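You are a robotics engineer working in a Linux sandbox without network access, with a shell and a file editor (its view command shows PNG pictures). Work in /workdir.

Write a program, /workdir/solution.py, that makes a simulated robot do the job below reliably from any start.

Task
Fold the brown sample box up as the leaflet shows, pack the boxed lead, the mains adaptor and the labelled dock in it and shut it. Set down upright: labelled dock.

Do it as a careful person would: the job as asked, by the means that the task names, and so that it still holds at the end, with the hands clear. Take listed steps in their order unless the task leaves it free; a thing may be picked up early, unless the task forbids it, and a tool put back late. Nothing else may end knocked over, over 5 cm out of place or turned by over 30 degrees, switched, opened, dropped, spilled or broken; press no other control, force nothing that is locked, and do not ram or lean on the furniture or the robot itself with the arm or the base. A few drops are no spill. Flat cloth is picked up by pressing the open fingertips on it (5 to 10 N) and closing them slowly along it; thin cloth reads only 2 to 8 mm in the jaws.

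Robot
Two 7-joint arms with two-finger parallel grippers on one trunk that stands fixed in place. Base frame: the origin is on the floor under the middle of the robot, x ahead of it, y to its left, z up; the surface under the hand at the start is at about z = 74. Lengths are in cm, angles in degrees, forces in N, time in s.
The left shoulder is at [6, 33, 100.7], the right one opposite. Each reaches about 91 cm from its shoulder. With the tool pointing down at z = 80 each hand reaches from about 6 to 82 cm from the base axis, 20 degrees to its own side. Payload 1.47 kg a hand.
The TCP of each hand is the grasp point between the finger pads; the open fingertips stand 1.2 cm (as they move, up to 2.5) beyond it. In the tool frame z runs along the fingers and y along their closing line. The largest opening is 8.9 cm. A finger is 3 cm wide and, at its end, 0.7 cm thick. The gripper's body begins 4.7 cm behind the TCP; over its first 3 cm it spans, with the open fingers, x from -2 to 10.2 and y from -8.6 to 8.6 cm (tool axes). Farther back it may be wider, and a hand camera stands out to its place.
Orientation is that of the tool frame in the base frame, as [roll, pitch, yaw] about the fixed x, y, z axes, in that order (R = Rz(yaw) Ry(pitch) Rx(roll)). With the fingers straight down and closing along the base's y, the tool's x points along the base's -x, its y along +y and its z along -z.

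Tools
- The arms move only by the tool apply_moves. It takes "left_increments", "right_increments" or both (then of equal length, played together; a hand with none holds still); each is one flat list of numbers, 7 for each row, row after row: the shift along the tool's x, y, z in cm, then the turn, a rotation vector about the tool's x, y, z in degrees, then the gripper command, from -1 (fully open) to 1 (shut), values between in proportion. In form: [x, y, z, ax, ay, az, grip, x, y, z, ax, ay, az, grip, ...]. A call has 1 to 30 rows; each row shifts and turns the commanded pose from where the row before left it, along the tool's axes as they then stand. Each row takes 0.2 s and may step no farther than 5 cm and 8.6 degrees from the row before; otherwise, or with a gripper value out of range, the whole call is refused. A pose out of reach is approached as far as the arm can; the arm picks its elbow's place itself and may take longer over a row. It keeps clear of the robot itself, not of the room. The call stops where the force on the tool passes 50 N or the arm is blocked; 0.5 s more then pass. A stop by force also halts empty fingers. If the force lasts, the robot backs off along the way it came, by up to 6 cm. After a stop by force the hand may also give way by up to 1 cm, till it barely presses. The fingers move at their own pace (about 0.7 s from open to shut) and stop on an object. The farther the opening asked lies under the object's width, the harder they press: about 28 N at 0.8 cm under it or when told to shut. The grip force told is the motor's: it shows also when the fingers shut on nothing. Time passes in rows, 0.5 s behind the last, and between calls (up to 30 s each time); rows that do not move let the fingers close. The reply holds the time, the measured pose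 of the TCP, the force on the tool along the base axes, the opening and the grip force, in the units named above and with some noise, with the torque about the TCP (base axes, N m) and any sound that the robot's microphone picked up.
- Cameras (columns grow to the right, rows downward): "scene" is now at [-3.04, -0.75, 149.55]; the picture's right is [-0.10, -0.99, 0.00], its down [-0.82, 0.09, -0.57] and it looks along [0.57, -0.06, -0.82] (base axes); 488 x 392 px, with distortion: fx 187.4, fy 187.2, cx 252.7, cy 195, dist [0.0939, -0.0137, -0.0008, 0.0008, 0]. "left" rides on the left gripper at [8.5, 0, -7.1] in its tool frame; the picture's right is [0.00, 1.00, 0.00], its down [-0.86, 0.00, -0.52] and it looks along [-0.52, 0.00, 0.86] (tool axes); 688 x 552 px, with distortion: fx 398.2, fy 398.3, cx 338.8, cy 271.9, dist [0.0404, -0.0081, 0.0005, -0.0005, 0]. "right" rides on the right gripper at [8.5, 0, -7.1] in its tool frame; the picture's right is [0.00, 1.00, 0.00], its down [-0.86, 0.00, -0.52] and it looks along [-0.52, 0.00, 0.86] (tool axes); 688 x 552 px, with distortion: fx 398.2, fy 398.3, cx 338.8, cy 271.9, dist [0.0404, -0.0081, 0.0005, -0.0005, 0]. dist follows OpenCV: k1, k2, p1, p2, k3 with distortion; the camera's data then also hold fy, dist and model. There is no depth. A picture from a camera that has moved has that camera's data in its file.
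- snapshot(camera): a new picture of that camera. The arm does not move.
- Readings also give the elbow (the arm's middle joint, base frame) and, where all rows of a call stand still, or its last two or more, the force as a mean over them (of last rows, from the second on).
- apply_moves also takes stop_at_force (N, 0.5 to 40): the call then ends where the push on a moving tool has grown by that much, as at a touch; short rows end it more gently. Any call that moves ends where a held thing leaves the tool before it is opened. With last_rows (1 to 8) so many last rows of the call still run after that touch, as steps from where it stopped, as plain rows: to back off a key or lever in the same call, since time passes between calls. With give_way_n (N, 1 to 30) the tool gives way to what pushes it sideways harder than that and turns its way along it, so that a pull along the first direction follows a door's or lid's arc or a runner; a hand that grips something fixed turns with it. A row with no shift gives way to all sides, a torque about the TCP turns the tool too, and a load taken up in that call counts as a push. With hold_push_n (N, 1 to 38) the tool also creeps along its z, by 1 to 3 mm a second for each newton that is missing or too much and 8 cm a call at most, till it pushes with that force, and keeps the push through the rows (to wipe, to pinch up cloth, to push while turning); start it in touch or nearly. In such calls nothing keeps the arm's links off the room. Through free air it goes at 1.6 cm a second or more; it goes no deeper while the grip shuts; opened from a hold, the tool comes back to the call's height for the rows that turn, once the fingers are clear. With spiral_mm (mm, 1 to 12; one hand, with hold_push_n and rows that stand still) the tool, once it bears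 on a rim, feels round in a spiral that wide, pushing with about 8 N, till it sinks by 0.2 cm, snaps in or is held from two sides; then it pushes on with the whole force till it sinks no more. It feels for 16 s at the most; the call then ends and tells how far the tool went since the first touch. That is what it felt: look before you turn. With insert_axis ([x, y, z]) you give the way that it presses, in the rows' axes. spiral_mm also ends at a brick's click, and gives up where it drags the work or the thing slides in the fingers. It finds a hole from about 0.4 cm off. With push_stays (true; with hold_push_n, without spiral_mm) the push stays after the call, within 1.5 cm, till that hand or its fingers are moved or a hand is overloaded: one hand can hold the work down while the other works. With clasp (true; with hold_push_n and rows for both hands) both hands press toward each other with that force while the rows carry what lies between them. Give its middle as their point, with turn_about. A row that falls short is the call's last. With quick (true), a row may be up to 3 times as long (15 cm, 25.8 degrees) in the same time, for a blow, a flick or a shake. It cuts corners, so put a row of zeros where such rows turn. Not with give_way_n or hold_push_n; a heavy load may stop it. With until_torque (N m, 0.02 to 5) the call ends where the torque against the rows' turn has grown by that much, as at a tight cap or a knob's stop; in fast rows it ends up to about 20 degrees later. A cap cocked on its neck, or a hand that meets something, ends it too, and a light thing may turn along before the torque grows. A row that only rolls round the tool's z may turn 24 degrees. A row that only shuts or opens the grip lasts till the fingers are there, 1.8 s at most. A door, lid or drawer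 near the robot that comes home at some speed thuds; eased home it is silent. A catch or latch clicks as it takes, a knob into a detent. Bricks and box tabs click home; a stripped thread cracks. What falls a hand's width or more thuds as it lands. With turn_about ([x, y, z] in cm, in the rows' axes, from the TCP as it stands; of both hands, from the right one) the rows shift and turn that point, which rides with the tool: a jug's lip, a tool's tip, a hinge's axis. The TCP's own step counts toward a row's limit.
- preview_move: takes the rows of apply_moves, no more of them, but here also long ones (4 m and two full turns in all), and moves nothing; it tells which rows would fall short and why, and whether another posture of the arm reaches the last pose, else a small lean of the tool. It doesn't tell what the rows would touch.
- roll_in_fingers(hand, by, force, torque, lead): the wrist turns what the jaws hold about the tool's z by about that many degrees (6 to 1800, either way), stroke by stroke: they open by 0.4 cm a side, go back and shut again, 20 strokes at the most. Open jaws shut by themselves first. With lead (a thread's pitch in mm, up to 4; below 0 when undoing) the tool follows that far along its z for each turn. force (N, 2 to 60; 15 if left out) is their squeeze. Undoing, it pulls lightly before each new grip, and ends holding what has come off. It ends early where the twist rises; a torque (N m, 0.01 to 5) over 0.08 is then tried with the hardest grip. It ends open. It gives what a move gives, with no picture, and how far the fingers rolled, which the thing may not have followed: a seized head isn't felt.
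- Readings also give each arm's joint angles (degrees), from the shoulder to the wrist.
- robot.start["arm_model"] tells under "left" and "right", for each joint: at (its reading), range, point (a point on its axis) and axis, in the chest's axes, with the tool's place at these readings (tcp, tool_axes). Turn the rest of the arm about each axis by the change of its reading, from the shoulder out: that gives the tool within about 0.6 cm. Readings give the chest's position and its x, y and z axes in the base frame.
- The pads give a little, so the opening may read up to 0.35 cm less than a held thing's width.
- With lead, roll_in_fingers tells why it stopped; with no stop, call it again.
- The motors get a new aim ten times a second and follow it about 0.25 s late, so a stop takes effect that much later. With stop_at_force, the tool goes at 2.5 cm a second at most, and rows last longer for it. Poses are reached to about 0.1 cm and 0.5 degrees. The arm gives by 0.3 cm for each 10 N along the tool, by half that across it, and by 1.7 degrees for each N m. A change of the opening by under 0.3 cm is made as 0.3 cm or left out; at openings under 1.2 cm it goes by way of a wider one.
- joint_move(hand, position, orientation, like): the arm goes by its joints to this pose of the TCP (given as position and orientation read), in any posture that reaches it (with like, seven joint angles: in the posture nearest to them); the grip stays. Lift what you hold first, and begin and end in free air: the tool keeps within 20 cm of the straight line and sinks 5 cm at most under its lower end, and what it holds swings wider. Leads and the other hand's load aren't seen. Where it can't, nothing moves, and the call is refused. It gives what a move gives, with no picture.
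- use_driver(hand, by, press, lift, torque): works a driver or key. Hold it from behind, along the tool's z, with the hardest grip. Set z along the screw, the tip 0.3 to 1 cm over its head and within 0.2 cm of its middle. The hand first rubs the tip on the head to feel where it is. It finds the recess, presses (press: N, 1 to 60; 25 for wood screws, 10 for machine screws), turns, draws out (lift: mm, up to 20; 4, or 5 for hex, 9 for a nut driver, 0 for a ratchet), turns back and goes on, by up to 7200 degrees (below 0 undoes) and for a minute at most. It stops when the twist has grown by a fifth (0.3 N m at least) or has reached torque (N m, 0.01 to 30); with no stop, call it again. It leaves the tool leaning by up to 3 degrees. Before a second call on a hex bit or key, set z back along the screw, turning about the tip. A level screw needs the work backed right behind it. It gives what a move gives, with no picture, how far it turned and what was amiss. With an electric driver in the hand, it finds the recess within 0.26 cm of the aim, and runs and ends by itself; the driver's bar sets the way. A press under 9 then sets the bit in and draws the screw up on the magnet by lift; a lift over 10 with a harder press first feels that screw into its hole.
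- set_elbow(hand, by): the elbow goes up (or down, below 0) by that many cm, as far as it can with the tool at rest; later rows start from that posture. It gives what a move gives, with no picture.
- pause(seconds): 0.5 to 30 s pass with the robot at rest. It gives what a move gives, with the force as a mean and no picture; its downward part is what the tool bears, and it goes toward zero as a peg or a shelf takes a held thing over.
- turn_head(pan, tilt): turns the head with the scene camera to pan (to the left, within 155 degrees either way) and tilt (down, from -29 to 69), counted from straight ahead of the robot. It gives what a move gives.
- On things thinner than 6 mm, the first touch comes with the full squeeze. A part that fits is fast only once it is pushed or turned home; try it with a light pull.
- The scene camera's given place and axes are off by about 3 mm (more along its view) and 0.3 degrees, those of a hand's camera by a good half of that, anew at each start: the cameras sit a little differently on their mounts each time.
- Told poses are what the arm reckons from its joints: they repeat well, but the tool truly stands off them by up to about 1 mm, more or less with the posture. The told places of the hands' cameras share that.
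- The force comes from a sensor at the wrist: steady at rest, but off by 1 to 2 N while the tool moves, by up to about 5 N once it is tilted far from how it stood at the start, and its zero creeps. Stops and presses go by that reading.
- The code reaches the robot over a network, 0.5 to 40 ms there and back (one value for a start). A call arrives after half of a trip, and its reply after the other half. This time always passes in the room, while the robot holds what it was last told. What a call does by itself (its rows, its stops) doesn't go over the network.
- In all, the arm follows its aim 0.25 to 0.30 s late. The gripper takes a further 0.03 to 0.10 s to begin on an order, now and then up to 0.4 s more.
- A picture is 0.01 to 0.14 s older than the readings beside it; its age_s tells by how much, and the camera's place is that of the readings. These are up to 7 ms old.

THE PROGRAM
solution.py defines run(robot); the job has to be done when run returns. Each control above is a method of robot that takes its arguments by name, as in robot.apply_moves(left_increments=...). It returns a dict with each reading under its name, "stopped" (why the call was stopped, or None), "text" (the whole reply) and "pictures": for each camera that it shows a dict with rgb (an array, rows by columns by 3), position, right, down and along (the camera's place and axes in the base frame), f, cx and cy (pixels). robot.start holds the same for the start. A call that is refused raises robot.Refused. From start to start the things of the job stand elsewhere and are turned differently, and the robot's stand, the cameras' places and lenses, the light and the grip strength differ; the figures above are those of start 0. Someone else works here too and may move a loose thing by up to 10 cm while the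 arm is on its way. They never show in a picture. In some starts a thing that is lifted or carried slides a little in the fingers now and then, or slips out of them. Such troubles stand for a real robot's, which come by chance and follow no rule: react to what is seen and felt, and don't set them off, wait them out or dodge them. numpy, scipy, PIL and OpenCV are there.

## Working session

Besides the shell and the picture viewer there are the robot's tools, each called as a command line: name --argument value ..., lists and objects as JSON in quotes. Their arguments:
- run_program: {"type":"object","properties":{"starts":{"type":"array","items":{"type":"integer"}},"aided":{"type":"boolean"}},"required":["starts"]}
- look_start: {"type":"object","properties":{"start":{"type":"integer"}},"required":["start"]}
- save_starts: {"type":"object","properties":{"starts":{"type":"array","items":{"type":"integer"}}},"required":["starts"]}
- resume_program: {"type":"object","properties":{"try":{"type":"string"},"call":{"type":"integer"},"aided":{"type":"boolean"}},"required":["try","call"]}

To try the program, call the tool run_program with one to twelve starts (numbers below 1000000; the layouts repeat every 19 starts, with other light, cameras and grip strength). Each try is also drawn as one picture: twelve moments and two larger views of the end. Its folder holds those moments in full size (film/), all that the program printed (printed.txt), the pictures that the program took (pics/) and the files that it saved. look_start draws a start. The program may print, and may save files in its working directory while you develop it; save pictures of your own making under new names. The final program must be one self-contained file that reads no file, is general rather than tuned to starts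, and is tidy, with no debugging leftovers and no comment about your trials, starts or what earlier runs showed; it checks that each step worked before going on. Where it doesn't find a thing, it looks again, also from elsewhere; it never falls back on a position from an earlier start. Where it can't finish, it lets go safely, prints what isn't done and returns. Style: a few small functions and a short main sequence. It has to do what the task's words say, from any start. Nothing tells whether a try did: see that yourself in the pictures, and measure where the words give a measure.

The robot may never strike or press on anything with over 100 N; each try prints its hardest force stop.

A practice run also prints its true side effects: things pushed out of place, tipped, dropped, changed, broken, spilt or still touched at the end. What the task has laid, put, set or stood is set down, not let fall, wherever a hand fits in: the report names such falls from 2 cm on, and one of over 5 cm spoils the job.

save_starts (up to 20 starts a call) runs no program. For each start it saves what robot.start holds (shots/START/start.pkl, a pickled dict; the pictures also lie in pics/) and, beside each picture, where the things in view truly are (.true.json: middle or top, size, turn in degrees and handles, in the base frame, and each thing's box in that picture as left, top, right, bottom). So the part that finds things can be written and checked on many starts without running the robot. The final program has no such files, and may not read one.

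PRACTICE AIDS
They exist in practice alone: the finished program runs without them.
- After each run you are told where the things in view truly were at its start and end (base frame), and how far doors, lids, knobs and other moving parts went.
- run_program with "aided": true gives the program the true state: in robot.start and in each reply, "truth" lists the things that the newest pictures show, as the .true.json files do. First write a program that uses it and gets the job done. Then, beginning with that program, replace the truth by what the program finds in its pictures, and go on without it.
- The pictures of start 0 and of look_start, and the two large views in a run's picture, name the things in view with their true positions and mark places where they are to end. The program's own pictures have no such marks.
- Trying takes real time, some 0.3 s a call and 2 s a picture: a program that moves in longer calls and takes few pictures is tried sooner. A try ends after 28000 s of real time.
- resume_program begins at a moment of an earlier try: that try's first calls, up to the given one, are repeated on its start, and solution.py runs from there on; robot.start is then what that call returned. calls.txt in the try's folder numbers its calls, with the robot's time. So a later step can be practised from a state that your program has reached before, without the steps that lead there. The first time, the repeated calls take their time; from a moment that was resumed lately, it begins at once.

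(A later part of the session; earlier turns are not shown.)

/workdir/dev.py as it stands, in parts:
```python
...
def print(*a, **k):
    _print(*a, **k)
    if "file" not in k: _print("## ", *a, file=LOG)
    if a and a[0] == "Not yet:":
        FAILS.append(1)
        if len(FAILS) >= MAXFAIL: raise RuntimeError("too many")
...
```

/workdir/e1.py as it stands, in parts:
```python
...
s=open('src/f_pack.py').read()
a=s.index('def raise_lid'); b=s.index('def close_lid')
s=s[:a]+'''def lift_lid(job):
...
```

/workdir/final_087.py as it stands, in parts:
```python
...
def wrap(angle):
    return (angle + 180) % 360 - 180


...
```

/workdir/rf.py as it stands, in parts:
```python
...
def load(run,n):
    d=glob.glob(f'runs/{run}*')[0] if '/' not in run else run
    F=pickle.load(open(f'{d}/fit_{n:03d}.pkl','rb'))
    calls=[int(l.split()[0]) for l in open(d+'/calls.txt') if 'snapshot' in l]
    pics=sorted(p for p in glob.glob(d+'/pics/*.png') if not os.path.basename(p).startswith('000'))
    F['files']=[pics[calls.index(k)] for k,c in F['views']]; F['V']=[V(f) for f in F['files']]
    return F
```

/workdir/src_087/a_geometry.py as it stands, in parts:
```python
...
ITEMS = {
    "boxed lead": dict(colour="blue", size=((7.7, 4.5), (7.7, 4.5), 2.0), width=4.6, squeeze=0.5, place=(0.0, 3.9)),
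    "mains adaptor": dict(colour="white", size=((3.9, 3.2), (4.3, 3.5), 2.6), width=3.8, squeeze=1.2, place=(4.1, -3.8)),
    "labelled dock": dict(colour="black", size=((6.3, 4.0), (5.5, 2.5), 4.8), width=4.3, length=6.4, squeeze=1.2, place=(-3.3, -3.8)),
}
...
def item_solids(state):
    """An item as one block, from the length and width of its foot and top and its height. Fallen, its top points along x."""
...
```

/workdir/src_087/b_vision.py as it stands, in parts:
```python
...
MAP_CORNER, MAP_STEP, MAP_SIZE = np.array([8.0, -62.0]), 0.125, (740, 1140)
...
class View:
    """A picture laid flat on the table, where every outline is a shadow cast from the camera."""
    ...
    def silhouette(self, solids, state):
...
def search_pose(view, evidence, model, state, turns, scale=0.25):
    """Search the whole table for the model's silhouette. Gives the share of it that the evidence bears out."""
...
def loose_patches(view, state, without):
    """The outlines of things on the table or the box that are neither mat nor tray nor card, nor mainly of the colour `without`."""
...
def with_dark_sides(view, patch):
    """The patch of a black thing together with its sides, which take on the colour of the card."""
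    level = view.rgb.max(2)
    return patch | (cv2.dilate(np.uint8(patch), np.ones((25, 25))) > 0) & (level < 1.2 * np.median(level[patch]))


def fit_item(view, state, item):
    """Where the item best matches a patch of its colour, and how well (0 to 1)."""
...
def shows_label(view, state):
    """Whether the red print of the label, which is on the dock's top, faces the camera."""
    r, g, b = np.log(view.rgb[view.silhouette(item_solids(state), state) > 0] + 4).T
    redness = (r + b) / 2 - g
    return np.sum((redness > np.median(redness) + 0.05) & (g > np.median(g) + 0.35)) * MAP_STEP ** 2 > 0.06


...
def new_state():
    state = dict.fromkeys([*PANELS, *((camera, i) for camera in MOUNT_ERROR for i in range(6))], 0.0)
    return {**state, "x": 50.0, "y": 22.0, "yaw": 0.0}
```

View /workdir/v.png

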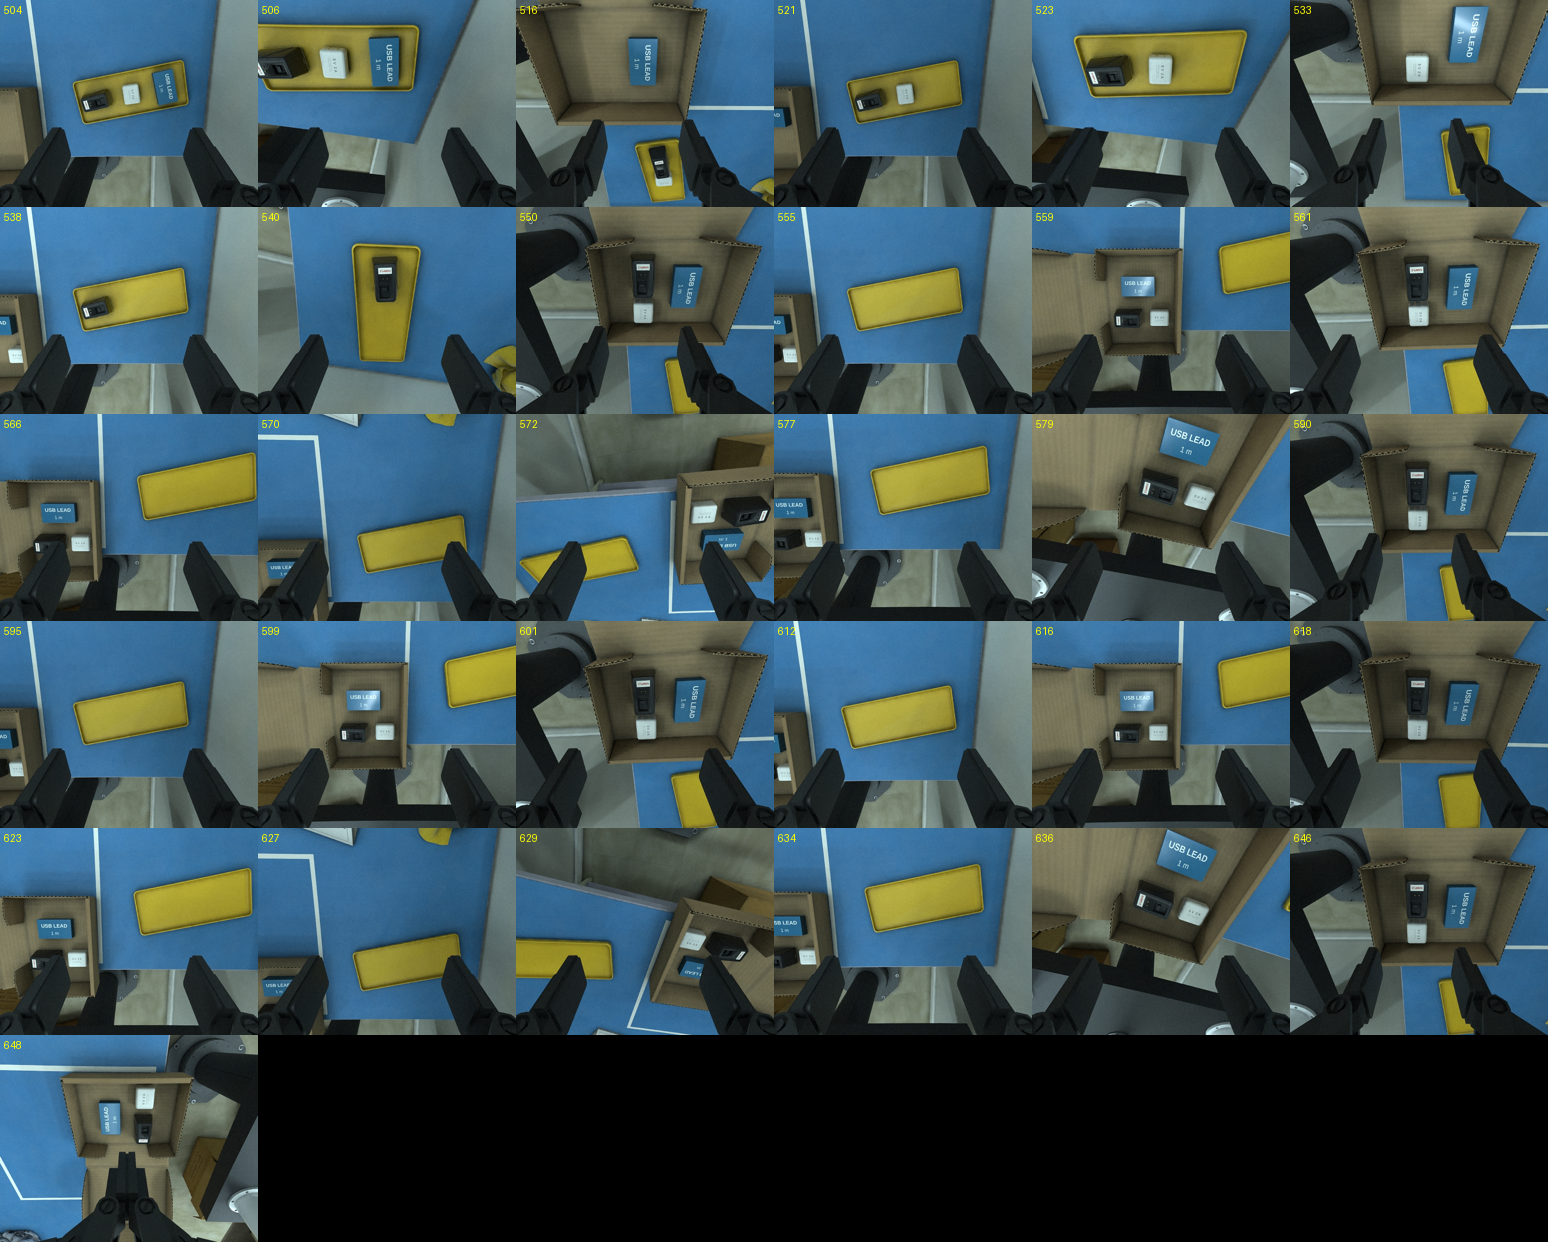

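```bash
cd /workdir && cat src/b_vision.py; cat src/a_geometry.py | sed -n 1,60p
```

```text
# ---------------------------------------------------------------- vision

MAP_CORNER, MAP_STEP, MAP_SIZE = np.array([8.0, -62.0]), 0.125, (740, 1140)
MOUNT_ERROR = {"scene": (0.3,) * 3 + (0.3,) * 3, "left": (0.2,) * 3 + (0.2,) * 3, "right": (0.2,) * 3 + (0.2,) * 3}


def colour_classes(rgb, mat_pixels):
    """Masks by colour, judged against the blue mat so that light and colour cast drop out."""
    r, g, b = np.log(rgb + 4).transpose(2, 0, 1)
    mat_r, mat_g, mat_b = np.log(np.median(mat_pixels, axis=0) + 4)
    warm, green = r - b - (mat_r - mat_b), g - (r + b) / 2 - (mat_g - (mat_r + mat_b) / 2)
    level = np.log(rgb.max(2) + 4) - mat_b
    return {"mat": warm < 0.35,
            "card": (warm > 1.08) & (warm < 1.8) & (abs(green + 0.04) < 0.15),
            "yellow": (warm > 1.0) & (green > 0.1),
            "cool": warm < 1.08,
            "blue": warm < 0.8,
            "teal": (warm < 0.75) & (level > -0.45) & (cv2.GaussianBlur(green + 0.17 * warm, (0, 0), 1.5) > 0.035),
            "white": (abs(warm - 0.9) < 0.17) & (level > -0.2),
            "dim": level < -0.55,
            "black": (warm > 0.55) & (level < -0.7)}


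def tidied(mask, line, gap):
    """The mask without lines and gaps under these widths, in pixels."""
    disc = lambda size: cv2.getStructuringElement(cv2.MORPH_ELLIPSE, (size, size))
    return cv2.morphologyEx(cv2.morphologyEx(np.uint8(mask), cv2.MORPH_OPEN, disc(line)), cv2.MORPH_CLOSE, disc(gap))


def patches(mask, least, most):
    """The connected parts of a mask with an area between these, in square cm."""
    count, labels, boxes, _ = cv2.connectedComponentsWithStats(np.uint8(mask), connectivity=4)
    return [labels == i for i in range(1, count) if least < boxes[i, 4] * MAP_STEP ** 2 < most]


def hull(mask):
    corners = cv2.findNonZero(np.uint8(mask))
    canvas = np.zeros(mask.shape, np.uint8)
    return (canvas if corners is None else cv2.fillConvexPoly(canvas, cv2.convexHull(corners), 1)) > 0


class View:
    """A picture laid flat on the table, where every outline is a shadow cast from the camera."""

    def __init__(self, camera, picture):
        self.camera, self.eye = camera, np.array(picture["position"], float)
        self.axes = np.array([picture[k] for k in ("right", "down", "along")], float)
        self.f = picture["f"]
        lens = np.array([[self.f, 0, picture["cx"]], [0, picture.get("fy", self.f), picture["cy"]], [0, 0, 1]])
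        rgb = np.ascontiguousarray(picture["rgb"], np.float32)
        rgb = cv2.undistort(cv2.GaussianBlur(rgb, (0, 0), 0.7), lens, np.array(picture.get("dist", [0.0] * 5), float))
        to_camera = self.axes @ np.c_[MAP_STEP * X, MAP_STEP * Y, np.array([*MAP_CORNER, TABLE]) - self.eye]
        self.rgb = cv2.warpPerspective(rgb, lens @ to_camera, MAP_SIZE, flags=cv2.INTER_LINEAR | cv2.WARP_INVERSE_MAP)
        rows, columns = np.ogrid[:MAP_SIZE[1], :MAP_SIZE[0]]
        seen = (to_camera[2, 0] * columns + to_camera[2, 1] * rows + to_camera[2, 2] > 5) & (self.rgb.max(2) > 12)
        blue = rgb[rgb[..., 2] > 1.5 * rgb[..., 0] + 6]
        classes = colour_classes(self.rgb, blue if len(blue) > 200 else [(55, 90, 120)])
        self.mask = {name: (mask & seen).astype(np.float32) for name, mask in classes.items()}
        self.warmth = self.rgb[..., 0] - self.rgb[..., 2]

    def shadow(self, points, state):
        """Map pixels of points, allowing for how the camera really sits on its mount."""
        error = np.array([state[self.camera, i] for i in range(6)]).reshape(2, 3) @ self.axes
        rays = (points - self.eye - error[0]) @ rot(error[1], 1)
        drop = np.maximum(-rays[..., 2:], 1.0)
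        return (self.eye[:2] + rays[..., :2] * (self.eye[2] - TABLE) / drop - MAP_CORNER) / MAP_STEP

    def silhouette(self, solids, state):
        canvas = np.zeros(MAP_SIZE[::-1], np.uint8)
        for solid in solids:
            faces = np.round(16 * self.shadow(solid, state)).astype(np.int32)
            rims = np.stack([faces[0], np.roll(faces[0], 1, 0), np.roll(faces[1], 1, 0), faces[1]], 1)
            for polygon in (*faces, *rims):
                cv2.fillPoly(canvas, [polygon], 1, shift=4)
        return canvas

    def evidence(self):
        return self.mask["card"] - self.mask["mat"]


def sample(image, pixels):
    pixels = pixels.astype(np.float32)
    return cv2.remap(image, pixels[..., 0], pixels[..., 1], cv2.INTER_LINEAR)


def edge_segments(solids):
    return np.concatenate([np.stack([face, np.roll(face, 1, 0)], 1) for solid in solids for face in solid])


def outline_points(view, solids, state):
    """Points on the model's outline: their segment, their place along it, their pixel and the outward normal."""
    segments = edge_segments(solids)
    counts = np.round(np.linalg.norm(segments[:, 1] - segments[:, 0], axis=1) / 0.8).astype(int)
    index = np.repeat(np.arange(len(counts)), counts)
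    share = np.concatenate([(np.arange(n) + 0.5) / max(n, 1) for n in counts])[:, None]
    start, step = segments[index, 0], segments[index, 1] - segments[index, 0]
    pixel = view.shadow(start + share * step, state)
    tangent = view.shadow(start + (share + 0.01) * step, state) - pixel
    normal = tangent[:, ::-1] * (1, -1) / (np.linalg.norm(tangent, axis=1, keepdims=True) + 1e-9)
    cover = sample(view.silhouette(solids, state).astype(np.float32),
                   pixel[:, None] + np.array([-5, -1.2, 1.2, 5])[:, None] * normal[:, None])
    drop = (cover[:, :2] - cover[:, 2:]).sum(1)
    keep = abs(drop) > 1.6
    return index[keep], share[keep], pixel[keep], (normal * np.sign(drop)[:, None])[keep]


def edge_offsets(view, pixel, normal, span):
    """How many pixels along each normal the card gives way to the mat; nan where it doesn't."""
    gap = int(np.ceil(2.2 * (view.eye[2] - TABLE) / view.f / MAP_STEP))
    steps = np.arange(-span - gap - 3, span + gap + 4)
    line = pixel[:, None] + steps[:, None] * normal[:, None]
    card, mat, warmth = (sample(image, line) for image in (view.mask["card"], view.mask["mat"], view.warmth))
    centres, band = np.flatnonzero(abs(steps) <= span), np.arange(gap + 1, gap + 4)
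    clear = np.minimum(card[:, centres[:, None] - band].mean(2), mat[:, centres[:, None] + band].mean(2))
    slope = warmth[:, centres - 1] - warmth[:, centres + 1]
    best = centres[np.argmax((clear > 0.7) * slope, axis=1)]
    rows = np.arange(len(pixel))
    window = warmth[rows[:, None], best[:, None] + np.arange(-gap - 2, gap + 3)]
    inside = (window - window[:, -1:]) / np.maximum(window[:, :1] - window[:, -1:], 1)
    offsets = steps[best] + np.clip(inside, 0, 1).sum(1) - gap - 2.5
    return np.where(clear[rows, best - centres[0]] > 0.7, offsets, np.nan)


def refine(views, state, spread):
    """Fit the entries of `state` named in `spread` to the card's edges. Gives the length of edge that fits."""
    keys, sigma = list(spread), np.array(list(spread.values()), float)
    prior = np.array([state[k] for k in keys])
    for span in (14, 10, 6, 4, 3, 3):
        solids = box_solids(state)
        nudged = [{**state, k: state[k] + 0.02} for k in keys]
        models = [edge_segments(box_solids(s)) for s in nudged]
        slopes, misses, fitted = [np.diag(1 / sigma)], [(prior - [state[k] for k in keys]) / sigma], 0
        for view in views:
            index, share, pixel, normal = outline_points(view, solids, state)
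            if not len(index):
                continue
            offset = edge_offsets(view, pixel, normal, span)
            moved = [view.shadow(m[index, 0] * (1 - share) + m[index, 1] * share, s) for m, s in zip(models, nudged)]
            slope = np.einsum("kij,ij->ik", np.array(moved) - pixel, normal) / 0.02
            distance = np.hypot(np.linalg.norm(pixel * MAP_STEP + MAP_CORNER - view.eye[:2], axis=1), view.eye[2] - TABLE)
            weight = 1 / (1 + (2 * offset / span) ** 2) / (1 + 2 * distance / view.f / MAP_STEP)
            found = ~np.isnan(offset)
            slopes.append((slope * weight[:, None])[found])
            misses.append((offset * weight)[found])
            fitted += 0.8 * np.sum(abs(offset[found]) < 2)
        change = np.linalg.lstsq(np.vstack(slopes), np.concatenate(misses), rcond=None)[0]
        for key, step in zip(keys, change):
            state[key] += step
    return fitted


def search_pose(view, evidence, model, state, turns, scale=0.25):
    """Search the whole table for the model's silhouette. Gives the share of it that the evidence bears out."""
    shrink = lambda image: cv2.resize(image, None, fx=scale, fy=scale, interpolation=cv2.INTER_AREA)
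    margin, best = 40, (-np.inf,)
    evidence = cv2.copyMakeBorder(shrink(evidence), *[margin] * 4, cv2.BORDER_CONSTANT)
    for yaw in state["yaw"] + np.array(turns):
        shape = view.silhouette(model({**state, "yaw": yaw}), state)
        halo = cv2.dilate(shape, np.ones((23, 23), np.uint8))
        left, top, width, height = cv2.boundingRect(halo)
        if min(width, height) < 24:
            return 0
        template = shrink((2 * shape.astype(np.float32) - halo)[top:top + height, left:left + width])
        _, score, _, at = cv2.minMaxLoc(cv2.matchTemplate(evidence, template, cv2.TM_CCORR))
        shift = ((np.array(at) - margin) / scale - (left, top)) * MAP_STEP
        best = max(best, (score / scale ** 2 / shape.sum(), yaw, *shift))
    state.update(x=state["x"] + best[2], y=state["y"] + best[3], yaw=wrap(best[1]))
    return best[0]


def search_box(view, state, postures, turns):
    """The place and the posture in which the box best matches a view."""
    def search(posture):
        found = {**state, **posture}
        search_pose(view, evidence, box_solids, found, turns)
        return search_pose(view, evidence, box_solids, found, range(-6, 7, 2)) * view.silhouette(box_solids(found), found).sum(), found
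    evidence = view.evidence()
    return max(map(search, postures or [{}]), key=lambda result: result[0])[1]


def fit_box(views, state, doubts, free=()):
    """Change over to crease angles from each list in `doubts` where they match clearly better, and refine."""
    evidence = [view.evidence() for view in views]

    def score(shape):
        solids = box_solids({**state, **shape})
        return sum(e[v.silhouette(solids, state) > 0].sum() for v, e in zip(views, evidence))
    for shapes in doubts:
        state.update(max([{}, *shapes], key=lambda shape: score(shape) - 150 * bool(shape)))
    spread = {"x": 2, "y": 2, "yaw": 5, **{name: 6 for name in PANELS if state[name]}, **dict(free)}
    fitted, missing = refine(views, state, spread), 0
    for view in views:
        _, _, pixel, normal = outline_points(view, box_solids(state), state)
        if len(pixel):
            missing += 0.8 * sample(view.mask["mat"], (pixel - 6 * normal)[None]).sum()
    return fitted > 30 and missing < 0.12 * fitted


def loose_patches(view, state, without):
    """The outlines of things on the table or the box that are neither mat nor tray nor card, nor mainly of the colour `without`."""
    mask = {name: image > 0 for name, image in view.mask.items()}
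    union = lambda parts: np.any([*parts, np.zeros_like(mask["mat"])], axis=0)
    tray = union(map(hull, patches(tidied(mask["yellow"], 3, 9), 40, np.inf)))
    open_mat = union(patches(mask["mat"] & ~tray, 70, np.inf))
    loose = tidied((mask["cool"] | mask["dim"] & tray) & (~open_mat | mask["teal"]), 3, 9)
    loose[tidied(tidied(mask[without] & loose, 1, 7), 21, 1) > 0] = 0
    table = hull(tidied(open_mat | tray, 25, 1) | view.silhouette(box_solids(state), state))
    return [loose & cv2.dilate(np.uint8(patch), np.ones((7, 7))) > 0
            for patch in patches(tidied(loose, 15, 1), 9, 110) if table[patch].mean() > 0.9]


def with_dark_sides(view, patch):
    """The patch of a black thing together with its sides, which take on the colour of the card."""
    level = view.rgb.max(2)
    return patch | (cv2.dilate(np.uint8(patch), np.ones((25, 25))) > 0) & (level < 1.2 * np.median(level[patch]))


def fit_item(view, state, item):
    """Where the item best matches a patch of its colour, and how well (0 to 1)."""
    best, black = (item, 0), item["colour"] == "black"
    for patch in loose_patches(view, state, "white" if black else "black"):
        if view.mask[item["colour"]][patch].mean() > (0.25 if item["fallen"] else 0.45):
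            found, patch = {**state, **item}, with_dark_sides(view, patch) if black else patch
            for turns, scale in ((range(0, 180, 30), 0.25), (range(0, 360 if item["fallen"] else 180, 9), 0.5), (range(-6, 7, 2), 1)):
                search_pose(view, patch.astype(np.float32), item_solids, found, turns, scale)
            shape = view.silhouette(item_solids(found), found) > 0
            best = max(best, (found, (shape & patch).sum() / (shape | patch).sum()), key=lambda result: result[1])
    return best


def shows_label(view, state):
    """Whether the red print of the label, which is on the dock's top, faces the camera."""
    r, g, b = np.log(view.rgb[view.silhouette(item_solids(state), state) > 0] + 4).T
    redness = (r + b) / 2 - g
    return np.sum((redness > np.median(redness) + 0.05) & (g > np.median(g) + 0.35)) * MAP_STEP ** 2 > 0.06


def cloth_reach(view, state):
    """The u up to which a cloth covers an end of the blank; None if it is bare."""
    covered = tidied(view.silhouette(box_solids(state), state) * (view.mask["cool"] > view.mask["mat"]), 27, 1)
    covered[:, :int((40 - MAP_CORNER[0]) / MAP_STEP)] = 0
    if covered.sum() * MAP_STEP ** 2 < 15:
        return None
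    places = np.argwhere(covered)[:, ::-1] * MAP_STEP + MAP_CORNER
    return min((places - (state["x"], state["y"])) @ cs(state["yaw"]), key=abs)


def table_marks(view):
    """The x of the table's near edge, the tray's middle and the y of its left end."""
    mat_columns = np.flatnonzero(view.mask["mat"].mean(0) > 0.25)
    if not len(mat_columns):
        return None
    yellow = view.mask["yellow"][:, mat_columns[0]:mat_columns[0] + int(44 / MAP_STEP)]
    count, _, boxes, middles = cv2.connectedComponentsWithStats(tidied(yellow, 5, 45))
    if count < 2 or boxes[1:, 4].max() * MAP_STEP ** 2 < 80:
        return None
    tray = 1 + np.argmax(boxes[1:, 4])
    edge = MAP_CORNER[0] + mat_columns[0] * MAP_STEP
    return edge, middles[tray] * MAP_STEP + (edge, MAP_CORNER[1]), MAP_CORNER[1] + (boxes[tray, 1] + boxes[tray, 3]) * MAP_STEP


def new_state():
    state = dict.fromkeys([*PANELS, *((camera, i) for camera in MOUNT_ERROR for i in range(6))], 0.0)
    return {**state, "x": 50.0, "y": 22.0, "yaw": 0.0}
"""Fold a flat mailer box, pack a lead, an adaptor and a dock in it and shut it.

Lengths are in cm, angles in degrees, forces in N. Box axes: the origin lies on the table
under the middle of the base, u points to the front wall, v along it and z up.
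"""
import contextlib
import re

import cv2
import numpy as np
from scipy.spatial.transform import Rotation

TABLE = 74.0
X, Y, Z = np.eye(3)
HALF = 0.15                     # half the card's thickness
FLOOR = 0.35                    # height of the floors of the tray and of the box
# size: foot, top and height; squeeze: how far under its width it is gripped; place: u and the distance beyond the box's middle
ITEMS = {
    "boxed lead": dict(colour="blue", size=((7.7, 4.5), (7.7, 4.5), 2.0), width=4.6, squeeze=0.5, place=(0.0, 3.9)),
    "mains adaptor": dict(colour="white", size=((3.9, 3.2), (4.3, 3.5), 2.6), width=3.8, squeeze=1.2, place=(4.1, -3.8)),
    "labelled dock": dict(colour="black", size=((6.3, 4.0), (5.5, 2.5), 4.8), width=4.3, length=6.4, squeeze=1.2, place=(-3.3, -3.8)),
}


class Trouble(Exception):
    """A step did not work."""


# ---------------------------------------------------------------- geometry

def cs(angle):
    return np.array([np.cos(np.radians(angle)), np.sin(np.radians(angle))])


def rot(axis, angle):
    return Rotation.from_rotvec(np.multiply(axis, angle), degrees=True).as_matrix()


def down(camera):
    """Tool axes with the fingers straight down and the hand camera toward `camera`."""
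    return np.c_[camera, np.cross(camera, Z), -Z]


def wrap(angle):
    return (angle + 180) % 360 - 180


def mirrored(half):
    return half + [(u, -v) for u, v in half[::-1]]


def blank_panels():
    """name: (parent, point on its crease, outward direction, outline), all as the card lies flat."""
    panels = {
        "base": (None, (-8.65, 0), X, mirrored([(-8.65, 11.15), (8.65, 11.15)])),
        "front": ("base", (8.65, 0), X, mirrored([(8.65, 11.3), (14.95, 11.3)])),
        "top": ("front", (14.95, 0), X, mirrored([(14.95, 10.9), (15.68, 10.9)])),
        "inner": ("top", (15.68, 0), X, mirrored([(15.68, 10.9), (21.8, 10.6), (21.8, 7.7), (22.05, 7.6),
                                                  (22.05, 4.6), (21.8, 4.5)])),
        "back": ("base", (-8.65, 0), -X, mirrored([(-8.65, 11.2), (-14.95, 11.2)])),
```

```bash
cd /workdir && cat it10.py; cat lib.py | head -40; cat off134.py; cat runs/087_start143/pics/550_right.json
```

```text
exec(open('lb.py').read().split("def one")[0])
import sys
def grown(view, patch, k):
    level = view.rgb.max(2)
    near = cv2.dilate(np.uint8(patch), np.ones((25, 25))) > 0
    return patch | near & (level < k * np.median(level[patch]))
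def fit2(view, state, item, k):
    best = item, 0
    for patch in loose_patches(view, state, "white"):
        if view.mask[item["colour"]][patch].mean() > 0.45:
            if k: patch = grown(view, patch, k)
            found = {**state, **item}
            for turns, scale in ((range(0, 180, 30), 0.25), (range(0, 180, 9), 0.5), (range(-6, 7, 2), 1)):
                search_pose(view, patch.astype(np.float32), item_solids, found, turns, scale)
            shape = view.silhouette(item_solids(found), found) > 0
            best = max(best, (found, (shape & patch).sum() / (shape | patch).sum()), key=lambda result: result[1])
    return best
def one(c):
    run,n,p,f,t,yaw,tilt=c
    if tilt>5: return None
    v,st,it=load(c); o=f"{run[:3]}_{run[9:]} {n} y={t[1]:.0f}"
    any_=False
    for k in (0,1.0,1.1,1.2):
        s,sc=fit2(v,st,it,k); any_|=sc>0
        o+=f" | {sc:.2f} e={np.hypot(s['x']-t[0],s['y']-t[1]):.1f} a={abs(wrap(2*(s['yaw']-yaw+90)))/2:.0f}"
    return o if any_ else None
if __name__=='__main__':
  C=[c for a in sys.argv[1:] for r in sorted(glob.glob(f'runs/{a}*')) for c in cases(r[5:])]
  with Pool(6) as p: print('\n'.join(x for x in p.map(one,C) if x))
import json,numpy as np,cv2
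def loadpic(p):
    d=json.load(open(p+'.json')); d={k:(np.array(v) if isinstance(v,list) else v) for k,v in d.items()}
    d['rgb']=cv2.imread(p+'.png')[:,:,::-1].copy(); return d
def project(pic,P):
    Q=np.asarray(P,float)-pic['position']
    z=Q@pic['along']; x=Q@pic['right']/z; y=Q@pic['down']/z
    k1,k2,p1,p2,k3=pic['dist']; r2=x*x+y*y; f=1+k1*r2+k2*r2*r2+k3*r2**3
    u=pic['f']*(x*f+2*p1*x*y+p2*(r2+2*x*x))+pic['cx']; v=pic['fy']*(y*f+p1*(r2+2*y*y)+2*p2*x*y)+pic['cy']
    bad=(z<=0)|(r2>3.5)
    return np.where(bad,-1e4,u),np.where(bad,-1e4,v)
def ortho(pic,o,ex,ey,xr,yr,res):
    X,Y=np.meshgrid(np.arange(*xr,res),np.arange(*yr,res))
    P=np.array(o)+X[...,None]*np.array(ex)+Y[...,None]*np.array(ey)
    u,v=project(pic,P)
    return cv2.remap(pic['rgb'],u.astype('f'),v.astype('f'),cv2.INTER_CUBIC)
import json,sys,pickle,numpy as np
from PIL import Image
import final_077 as S
np.set_printoptions(precision=1,suppress=True,linewidth=200)
D='runs/078_start134/pics/'
import os
def view(n,edge=None):
    j=D+n+'.json'
    if not os.path.exists(j):
        c=sorted(f for f in os.listdir(D) if f.endswith(n.split('_')[1]+'.json') and f[:3]<=n[:3]); j=D+c[-1]
    p=json.load(open(j)); p['rgb']=np.array(Image.open(D+n+'.png').convert('RGB'))
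    v=S.View(n.split('_')[1],p); v.mask['card'][:,:int(((edge or 9)-S.MAP_CORNER[0])/S.MAP_STEP)]=0
    return v
v=view('048_scene'); edge,tray,te=S.table_marks(v); print(edge,tray,te)
st=S.search_box(v,S.new_state(),[],range(0,360,5)); S.fit_box([v],st,[])
vs=[view(n,edge) for n in '049_scene 051_left 054_left 056_left 060_right 063_right 065_right'.split()]
print(S.fit_box(vs,st,[],{(c,i):e for c in S.MOUNT_ERROR for i,e in enumerate(S.MOUNT_ERROR[c])}))
st.update({k:90 for k in S.PANELS}); st.update(base=0,back=26,lid=0,flap=56)
post=[{"base": 0, "back": back, "lid": lid, "flap": 87 if lid > 80 else 60} for back, lid in ((90, 91), (90, 75), (88, 58), (75, 45), (60, 30), (45, 20), (33, 0), (25, 0), (18, 0), (12, 0), (5, 0))]
out={}
for a,b in (('504_left','505_scene'),('531_left','532_scene'),('557_left','558_scene'),('577_left','578_scene')):
    st=S.search_box(view(b,edge),st,post,range(-40,41,5))
    for _ in range(2): ok=S.fit_box([view(a,edge),view(b,edge)],st,[post])
    print(a,ok,{k:round(float(st[k]),1) for k in ['x','y','yaw',*S.PANELS]})
    out[a]=dict(st)
pickle.dump(dict(state=out['504_left'],edge=edge,tray=tray,tray_end=te,postures=post,shapes=[]),open('st134.pkl','wb'))
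for n,k in ((489,'531_left'),(515,'557_left'),(534,'577_left')):
    pickle.dump(dict(state=out[k],edge=edge,tray=tray,tray_end=te,postures=post,shapes=[]),open(f'runs/078_start134/cp_{n}.pkl','wb'))
{"position": [42.94, 13.53, 101.05], "right": [1.0, 0.0039, 0.0009], "down": [0.0029, -0.8568, 0.5157], "along": [0.0028, -0.5157, -0.8568], "f": 398.2, "cx": 338.8, "cy": 271.9, "fy": 398.3, "dist": [0.0404, -0.0081, 0.0005, -0.0005, 0], "model": "radial", "age_s": 0.119}
```

```bash
cd /workdir && ls -d runs/*/pics | sed 's/_start.*//' | sort | uniq -c; cat > it11.py <<'E'
import json,sys,os,numpy as np,cv2,importlib
from PIL import Image
S=importlib.import_module(os.environ.get('M','final_087'))
def view(D,n,edge):
    p=json.load(open(f'{D}/pics/{n}.json')); p['rgb']=np.array(Image.open(f'{D}/pics/{n}.png').convert('RGB'))
    v=S.View(n.split('_')[1],p); v.mask['card'][:,:int((edge-S.MAP_CORNER[0])/S.MAP_STEP)]=0
    return v
if __name__=='__main__':
    st=S.new_state(); st.update({k:90 for k in S.PANELS}); st.update(base=0,back=26,lid=0,flap=56,x=47,y=1.8,yaw=-89)
    tiles=[]
    for n in (550,559,561,566,570,572,577,579,590,599,601,618,636,646):
        v=view('runs/087_start143',f'{n}_right',39)
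        it={**S.ITEMS['labelled dock'],'x':43.2,'y':5.1,'yaw':90,'fallen':False}
        f,m=S.fit_item(v,st,it); lab=m and S.shows_label(v,f)
        f2,m2=S.fit_item(v,st,{**it,'fallen':True})
        print(n,f"up {m:.2f} {f['x']:.1f} {f['y']:.1f} {f['yaw']:.0f} label {lab} | fallen {m2:.2f} {f2['x']:.1f} {f2['y']:.1f} {f2['yaw']:.0f}", [f"{v.mask['black'][p].mean():.2f}/{p.sum()/64:.0f}" for p in S.loose_patches(v,st,'white')])
        im=np.clip(v.rgb*2,0,255).astype(np.uint8).copy()
        for p in S.loose_patches(v,st,'white'):
            cv2.drawContours(im,cv2.findContours(np.uint8(S.with_dark_sides(v,p)),cv2.RETR_LIST,cv2.CHAIN_APPROX_NONE)[0],-1,(255,255,0))
            cv2.drawContours(im,cv2.findContours(np.uint8(p),cv2.RETR_LIST,cv2.CHAIN_APPROX_NONE)[0],-1,(255,0,0))
        cv2.drawContours(im,cv2.findContours(v.silhouette(S.item_solids({**st,**it}),st),cv2.RETR_LIST,cv2.CHAIN_APPROX_NONE)[0],-1,(0,255,0))
        c=((np.array([43.2,4])-S.MAP_CORNER)/S.MAP_STEP).astype(int)
        t=cv2.resize(im[c[1]-100:c[1]+100,c[0]-100:c[0]+100],None,fx=1.6,fy=1.6); cv2.putText(t,str(n),(4,14),0,.5,(255,255,255)); tiles.append(t)
    while len(tiles)%5: tiles.append(tiles[0]*0)
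    Image.fromarray(np.vstack([np.hstack(tiles[i:i+5]) for i in range(0,len(tiles),5)])).save('v.png')
E
python3 it11.py
```

```text
      1 runs/033
      1 runs/043
      1 runs/045
      1 runs/054
     10 runs/087
      9 runs/088
550 up 0.52 42.6 6.5 178 label True | fallen 0.72 42.5 5.6 -178 ['0.04/51', '0.86/35']
559 up 0.87 43.1 5.2 88 label True | fallen 0.82 43.5 5.1 -4 ['0.06/45', '0.89/29']
561 up 0.54 42.8 6.5 -180 label True | fallen 0.75 42.5 5.5 -178 ['0.04/51', '0.87/36']
566 up 0.00 43.2 5.1 90 label 0 | fallen 0.00 43.2 5.1 90 ['0.06/49']
570 up 0.65 38.1 -11.5 90 label False | fallen 0.67 37.0 -13.2 -178 ['0.89/59']
572 up 0.00 43.2 5.1 90 label 0 | fallen 0.00 43.2 5.1 90 []
577 up 0.78 42.7 4.3 101 label False | fallen 0.80 43.0 5.1 14 ['0.06/49', '0.97/33']
579 up 0.93 43.1 5.2 90 label True | fallen 0.88 43.3 5.2 0 ['0.02/45', '0.90/34', '0.05/19']
590 up 0.73 42.8 5.1 -88 label True | fallen 0.75 42.5 5.6 -180 ['0.03/51', '0.86/35']
599 up 0.87 42.8 5.2 88 label True | fallen 0.82 43.2 5.2 -6 ['0.05/45', '0.89/29']
601 up 0.54 42.2 6.3 -180 label True | fallen 0.76 42.3 5.5 -178 ['0.03/51', '0.86/35']
618 up 0.53 42.7 6.3 -178 label True | fallen 0.76 42.3 5.5 -178 ['0.03/51', '0.86/35']
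636 up 0.94 43.0 5.1 88 label True | fallen 0.87 43.3 5.1 -2 ['0.00/45', '0.91/34', '0.05/19']
646 up 0.75 43.0 5.1 92 label True | fallen 0.73 42.5 5.5 -178 ['0.04/51', '0.85/35']
```

View /workdir/v.png

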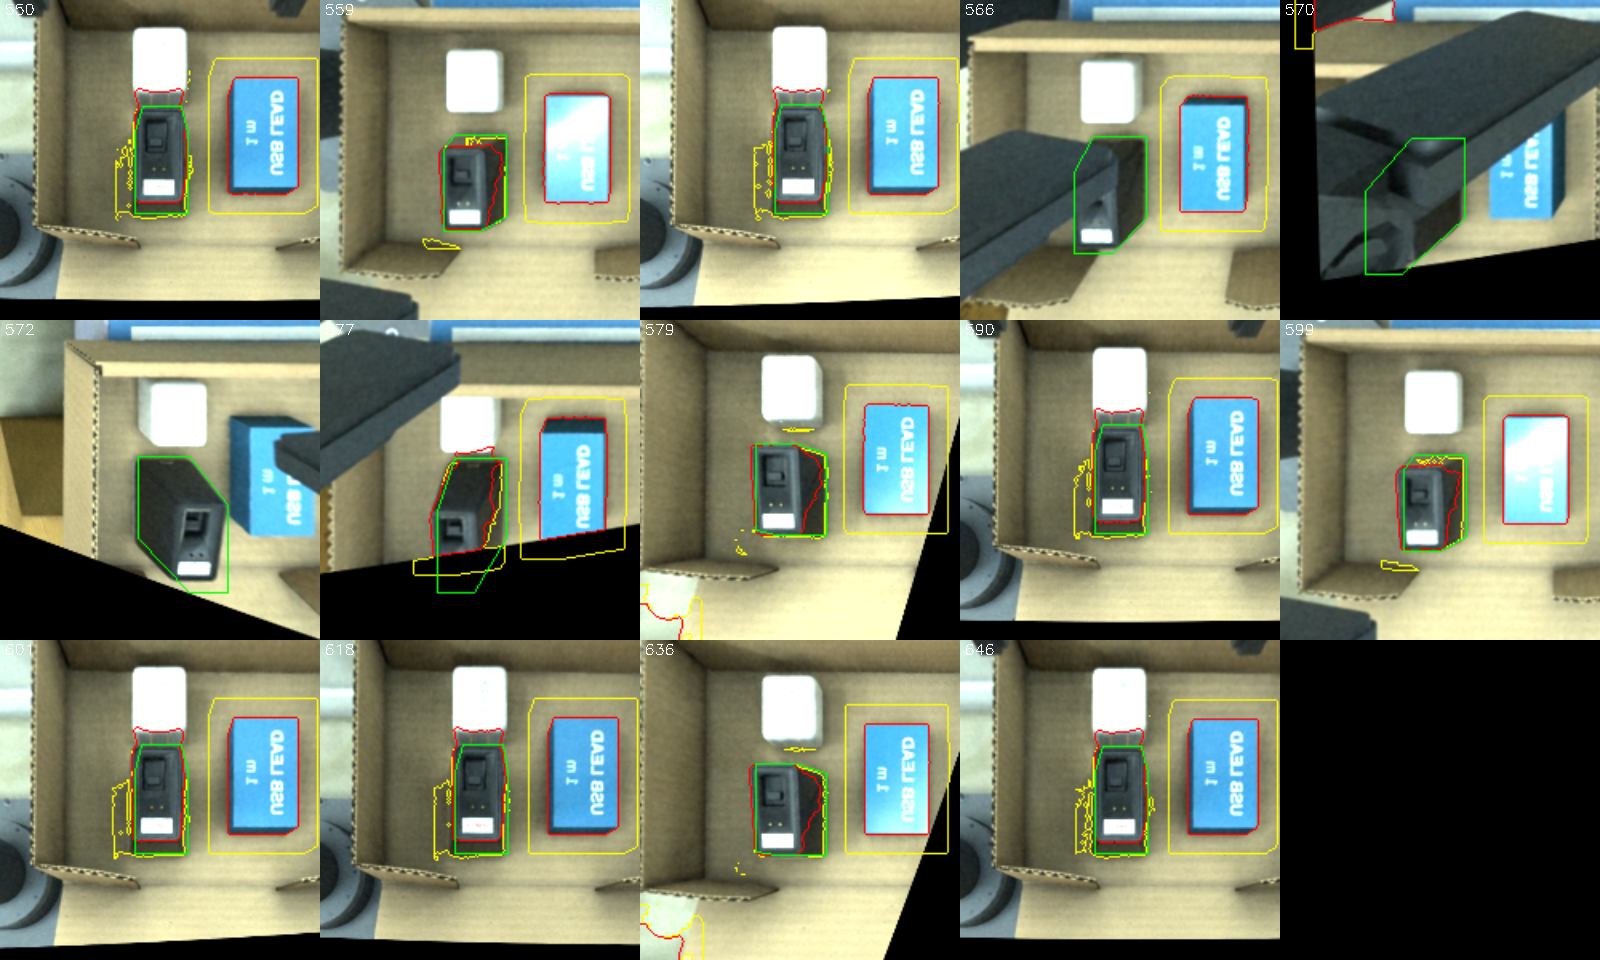

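```bash
cd /workdir && python3 - <<'E'
from sub import sub
import inspect; print(inspect.getsource(sub))
E
python3 - <<'E'
p='/workdir/src/b_vision.py'; s=open(p).read()
old='''            found, patch = {**state, **item}, with_dark_sides(view, patch) if black else patch
            for turns, scale in ((range(0, 180, 30), 0.25), (range(0, 360 if item["fallen"] else 180, 9), 0.5), (range(-6, 7, 2), 1)):
                search_pose(view, patch.astype(np.float32), item_solids, found, turns, scale)
            shape = view.silhouette(item_solids(found), found) > 0
            best = max(best, (found, (shape & patch).sum() / (shape | patch).sum()), key=lambda result: result[1])
'''
new='''            rough, patch = {**state, **item}, with_dark_sides(view, patch) if black else patch
            search_pose(view, np.float32(patch), item_solids, rough, range(0, 180, 30))
            for quarter in range(0, 360 if item["fallen"] else 180, 90):
                found = dict(rough)
                search_pose(view, np.float32(patch), item_solids, found, range(quarter - 45, quarter + 45, 9), 0.5)
                search_pose(view, np.float32(patch), item_solids, found, range(-6, 7, 2), 1)
                shape = view.silhouette(item_solids(found), found) > 0
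                best = max(best, (found, (shape & patch).sum() / (shape | patch).sum()), key=lambda result: result[1])
'''
assert s.count(old)==1
open(p,'w').write(s.replace(old,new))
E
cat mk.py | head -40; cat src/*.py > cand.py
cat > it12.py <<'E'
import json,sys,os,glob,numpy as np,cv2
from multiprocessing import Pool
import final_087 as A, cand as B
from it11 import view
cv2.setNumThreads(1)
def see(S,v,st,it):
    f,m=S.fit_item(v,st,{**it,'fallen':False})
    if it['colour']=='black' and not (m and S.shows_label(v,f)): f,m=S.fit_item(v,st,{**it,'fallen':True})
    return f,m
def one(c):
    D,n=c; s=int(D[-3:]); edge=39 if s in(143,144) else 19
    st=A.new_state(); st.update({k:90 for k in A.PANELS}); st.update(base=0,back=26,lid=0,flap=56,**(dict(x=47,y=1.8,yaw=-89) if s==143 else dict(x=46.9,y=17.5,yaw=90) if s==144 else dict(x=43.2,y=20.8,yaw=90)))
    v=view(D,n,edge); out=[]
    for name,it in A.ITEMS.items():
        it={**it,'x':v.eye[0],'y':v.eye[1],'yaw':0.,'fallen':False}
        (a,ma),(b,mb)=see(A,v,st,it),see(B,v,st,it)
        if max(ma,mb)>0.55:
            diff=abs(A.wrap(2*(a['yaw']-b['yaw'])))/2>3 or np.hypot(a['x']-b['x'],a['y']-b['y'])>.3 or (ma>.55)!=(mb>.55) or a['fallen']!=b['fallen']
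            out.append((diff,f"{s} {n[:3]} eye {v.eye.round(0)} {name[-7:]:8}"+''.join(f" | {m:.2f} {f['x']:.1f} {f['y']:.1f} {f['yaw']%180:.0f} {'F' if f['fallen'] else ''}" for f,m in((a,ma),(b,mb)))))
    return out
if __name__=='__main__':
    C=[]
    for D in sorted(glob.glob('runs/08[78]_start*')):
        fs=sorted(glob.glob(D+'/pics/*_right.json')); on=False
        for f in fs:
            if int(f.split('/')[-1][:3])>380 and json.load(open(f))['position'][1]<-14: on=True
            if on: C.append((D,f.split('/')[-1][:-5]))
    with Pool(6) as p: R=[r for o in p.map(one,C) for r in o]
    print(len(C),len(R),sum(d for d,_ in R)); print('\n'.join(t for d,t in R if d))
    open('it12.txt','w').write('\n'.join(t for d,t in R))
E
time python3 it12.py
```

```text
def sub(p,*pairs):
    s=open(p).read()
    for a,b in pairs:
        assert s.count(a)==1,(p,a,s.count(a)); s=s.replace(a,b)
    open(p,'w').write(s)

"""mk.py final | mk.py PLAN_EXPR [run_dir call]  -> solution.py"""
import sys,glob
src=''.join(open(f).read() for f in sorted(glob.glob('src/*.py')))
if sys.argv[1]!='final':
    call,data=0,None
    if len(sys.argv)>2:
        call=int(sys.argv[3]); data=open(glob.glob(f'runs/{sys.argv[2]}*/cp_{call:03d}.pkl')[0],'rb').read()
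    plan=sys.argv[1]
    if ':' in plan and 'lambda' not in plan: plan=f'list(STEPS.values())[{plan}]'
    extra=open('extra.py').read() if glob.glob('extra.py') else ''
    src+=open('dev.py').read()+extra+f'\nRESUME_CALL, RESUME = {call}, {data!r}\nPLAN = lambda: {plan}\n'
compile(src,'solution.py','exec'); open('solution.py','w').write(src)
181 375 10
143 506 eye [ 65. -37. 100.] adaptor  | 0.85 56.7 -30.3 7  | 0.87 56.9 -30.5 99 
143 538 eye [ 62. -29. 111.] adaptor  | 0.59 42.7 -1.3 49  | 0.59 43.0 -1.3 34 
143 561 eye [ 43.  14. 100.] adaptor  | 0.84 43.1 -2.6 0  | 0.84 43.1 -2.2 88 
143 561 eye [ 43.  14. 100.] ed dock  | 0.54 42.8 6.4 0  | 0.72 42.9 4.9 92 
143 570 eye [ 72. -23. 111.] ed lead  | 0.67 50.9 3.6 94  | 0.68 51.1 4.1 143 
143 590 eye [ 43.  14. 101.] adaptor  | 0.84 42.8 -2.5 175  | 0.87 43.0 -2.2 90 
143 601 eye [ 43.  14. 100.] ed dock  | 0.55 42.5 6.3 0  | 0.71 43.0 4.9 90 
143 634 eye [ 57. -24. 111.] ed dock  | 0.67 43.5 4.2 2  | 0.76 43.0 4.0 20 F
143 646 eye [ 43.  14. 101.] adaptor  | 0.84 43.1 -2.5 2  | 0.84 43.0 -2.1 90 
152 442 eye [ 58. -43. 100.] adaptor  | 0.86 53.6 -32.0 150  | 0.87 53.6 -32.1 55 
real	5m15.481s
user	10m12.579s
sys	0m5.407s
```

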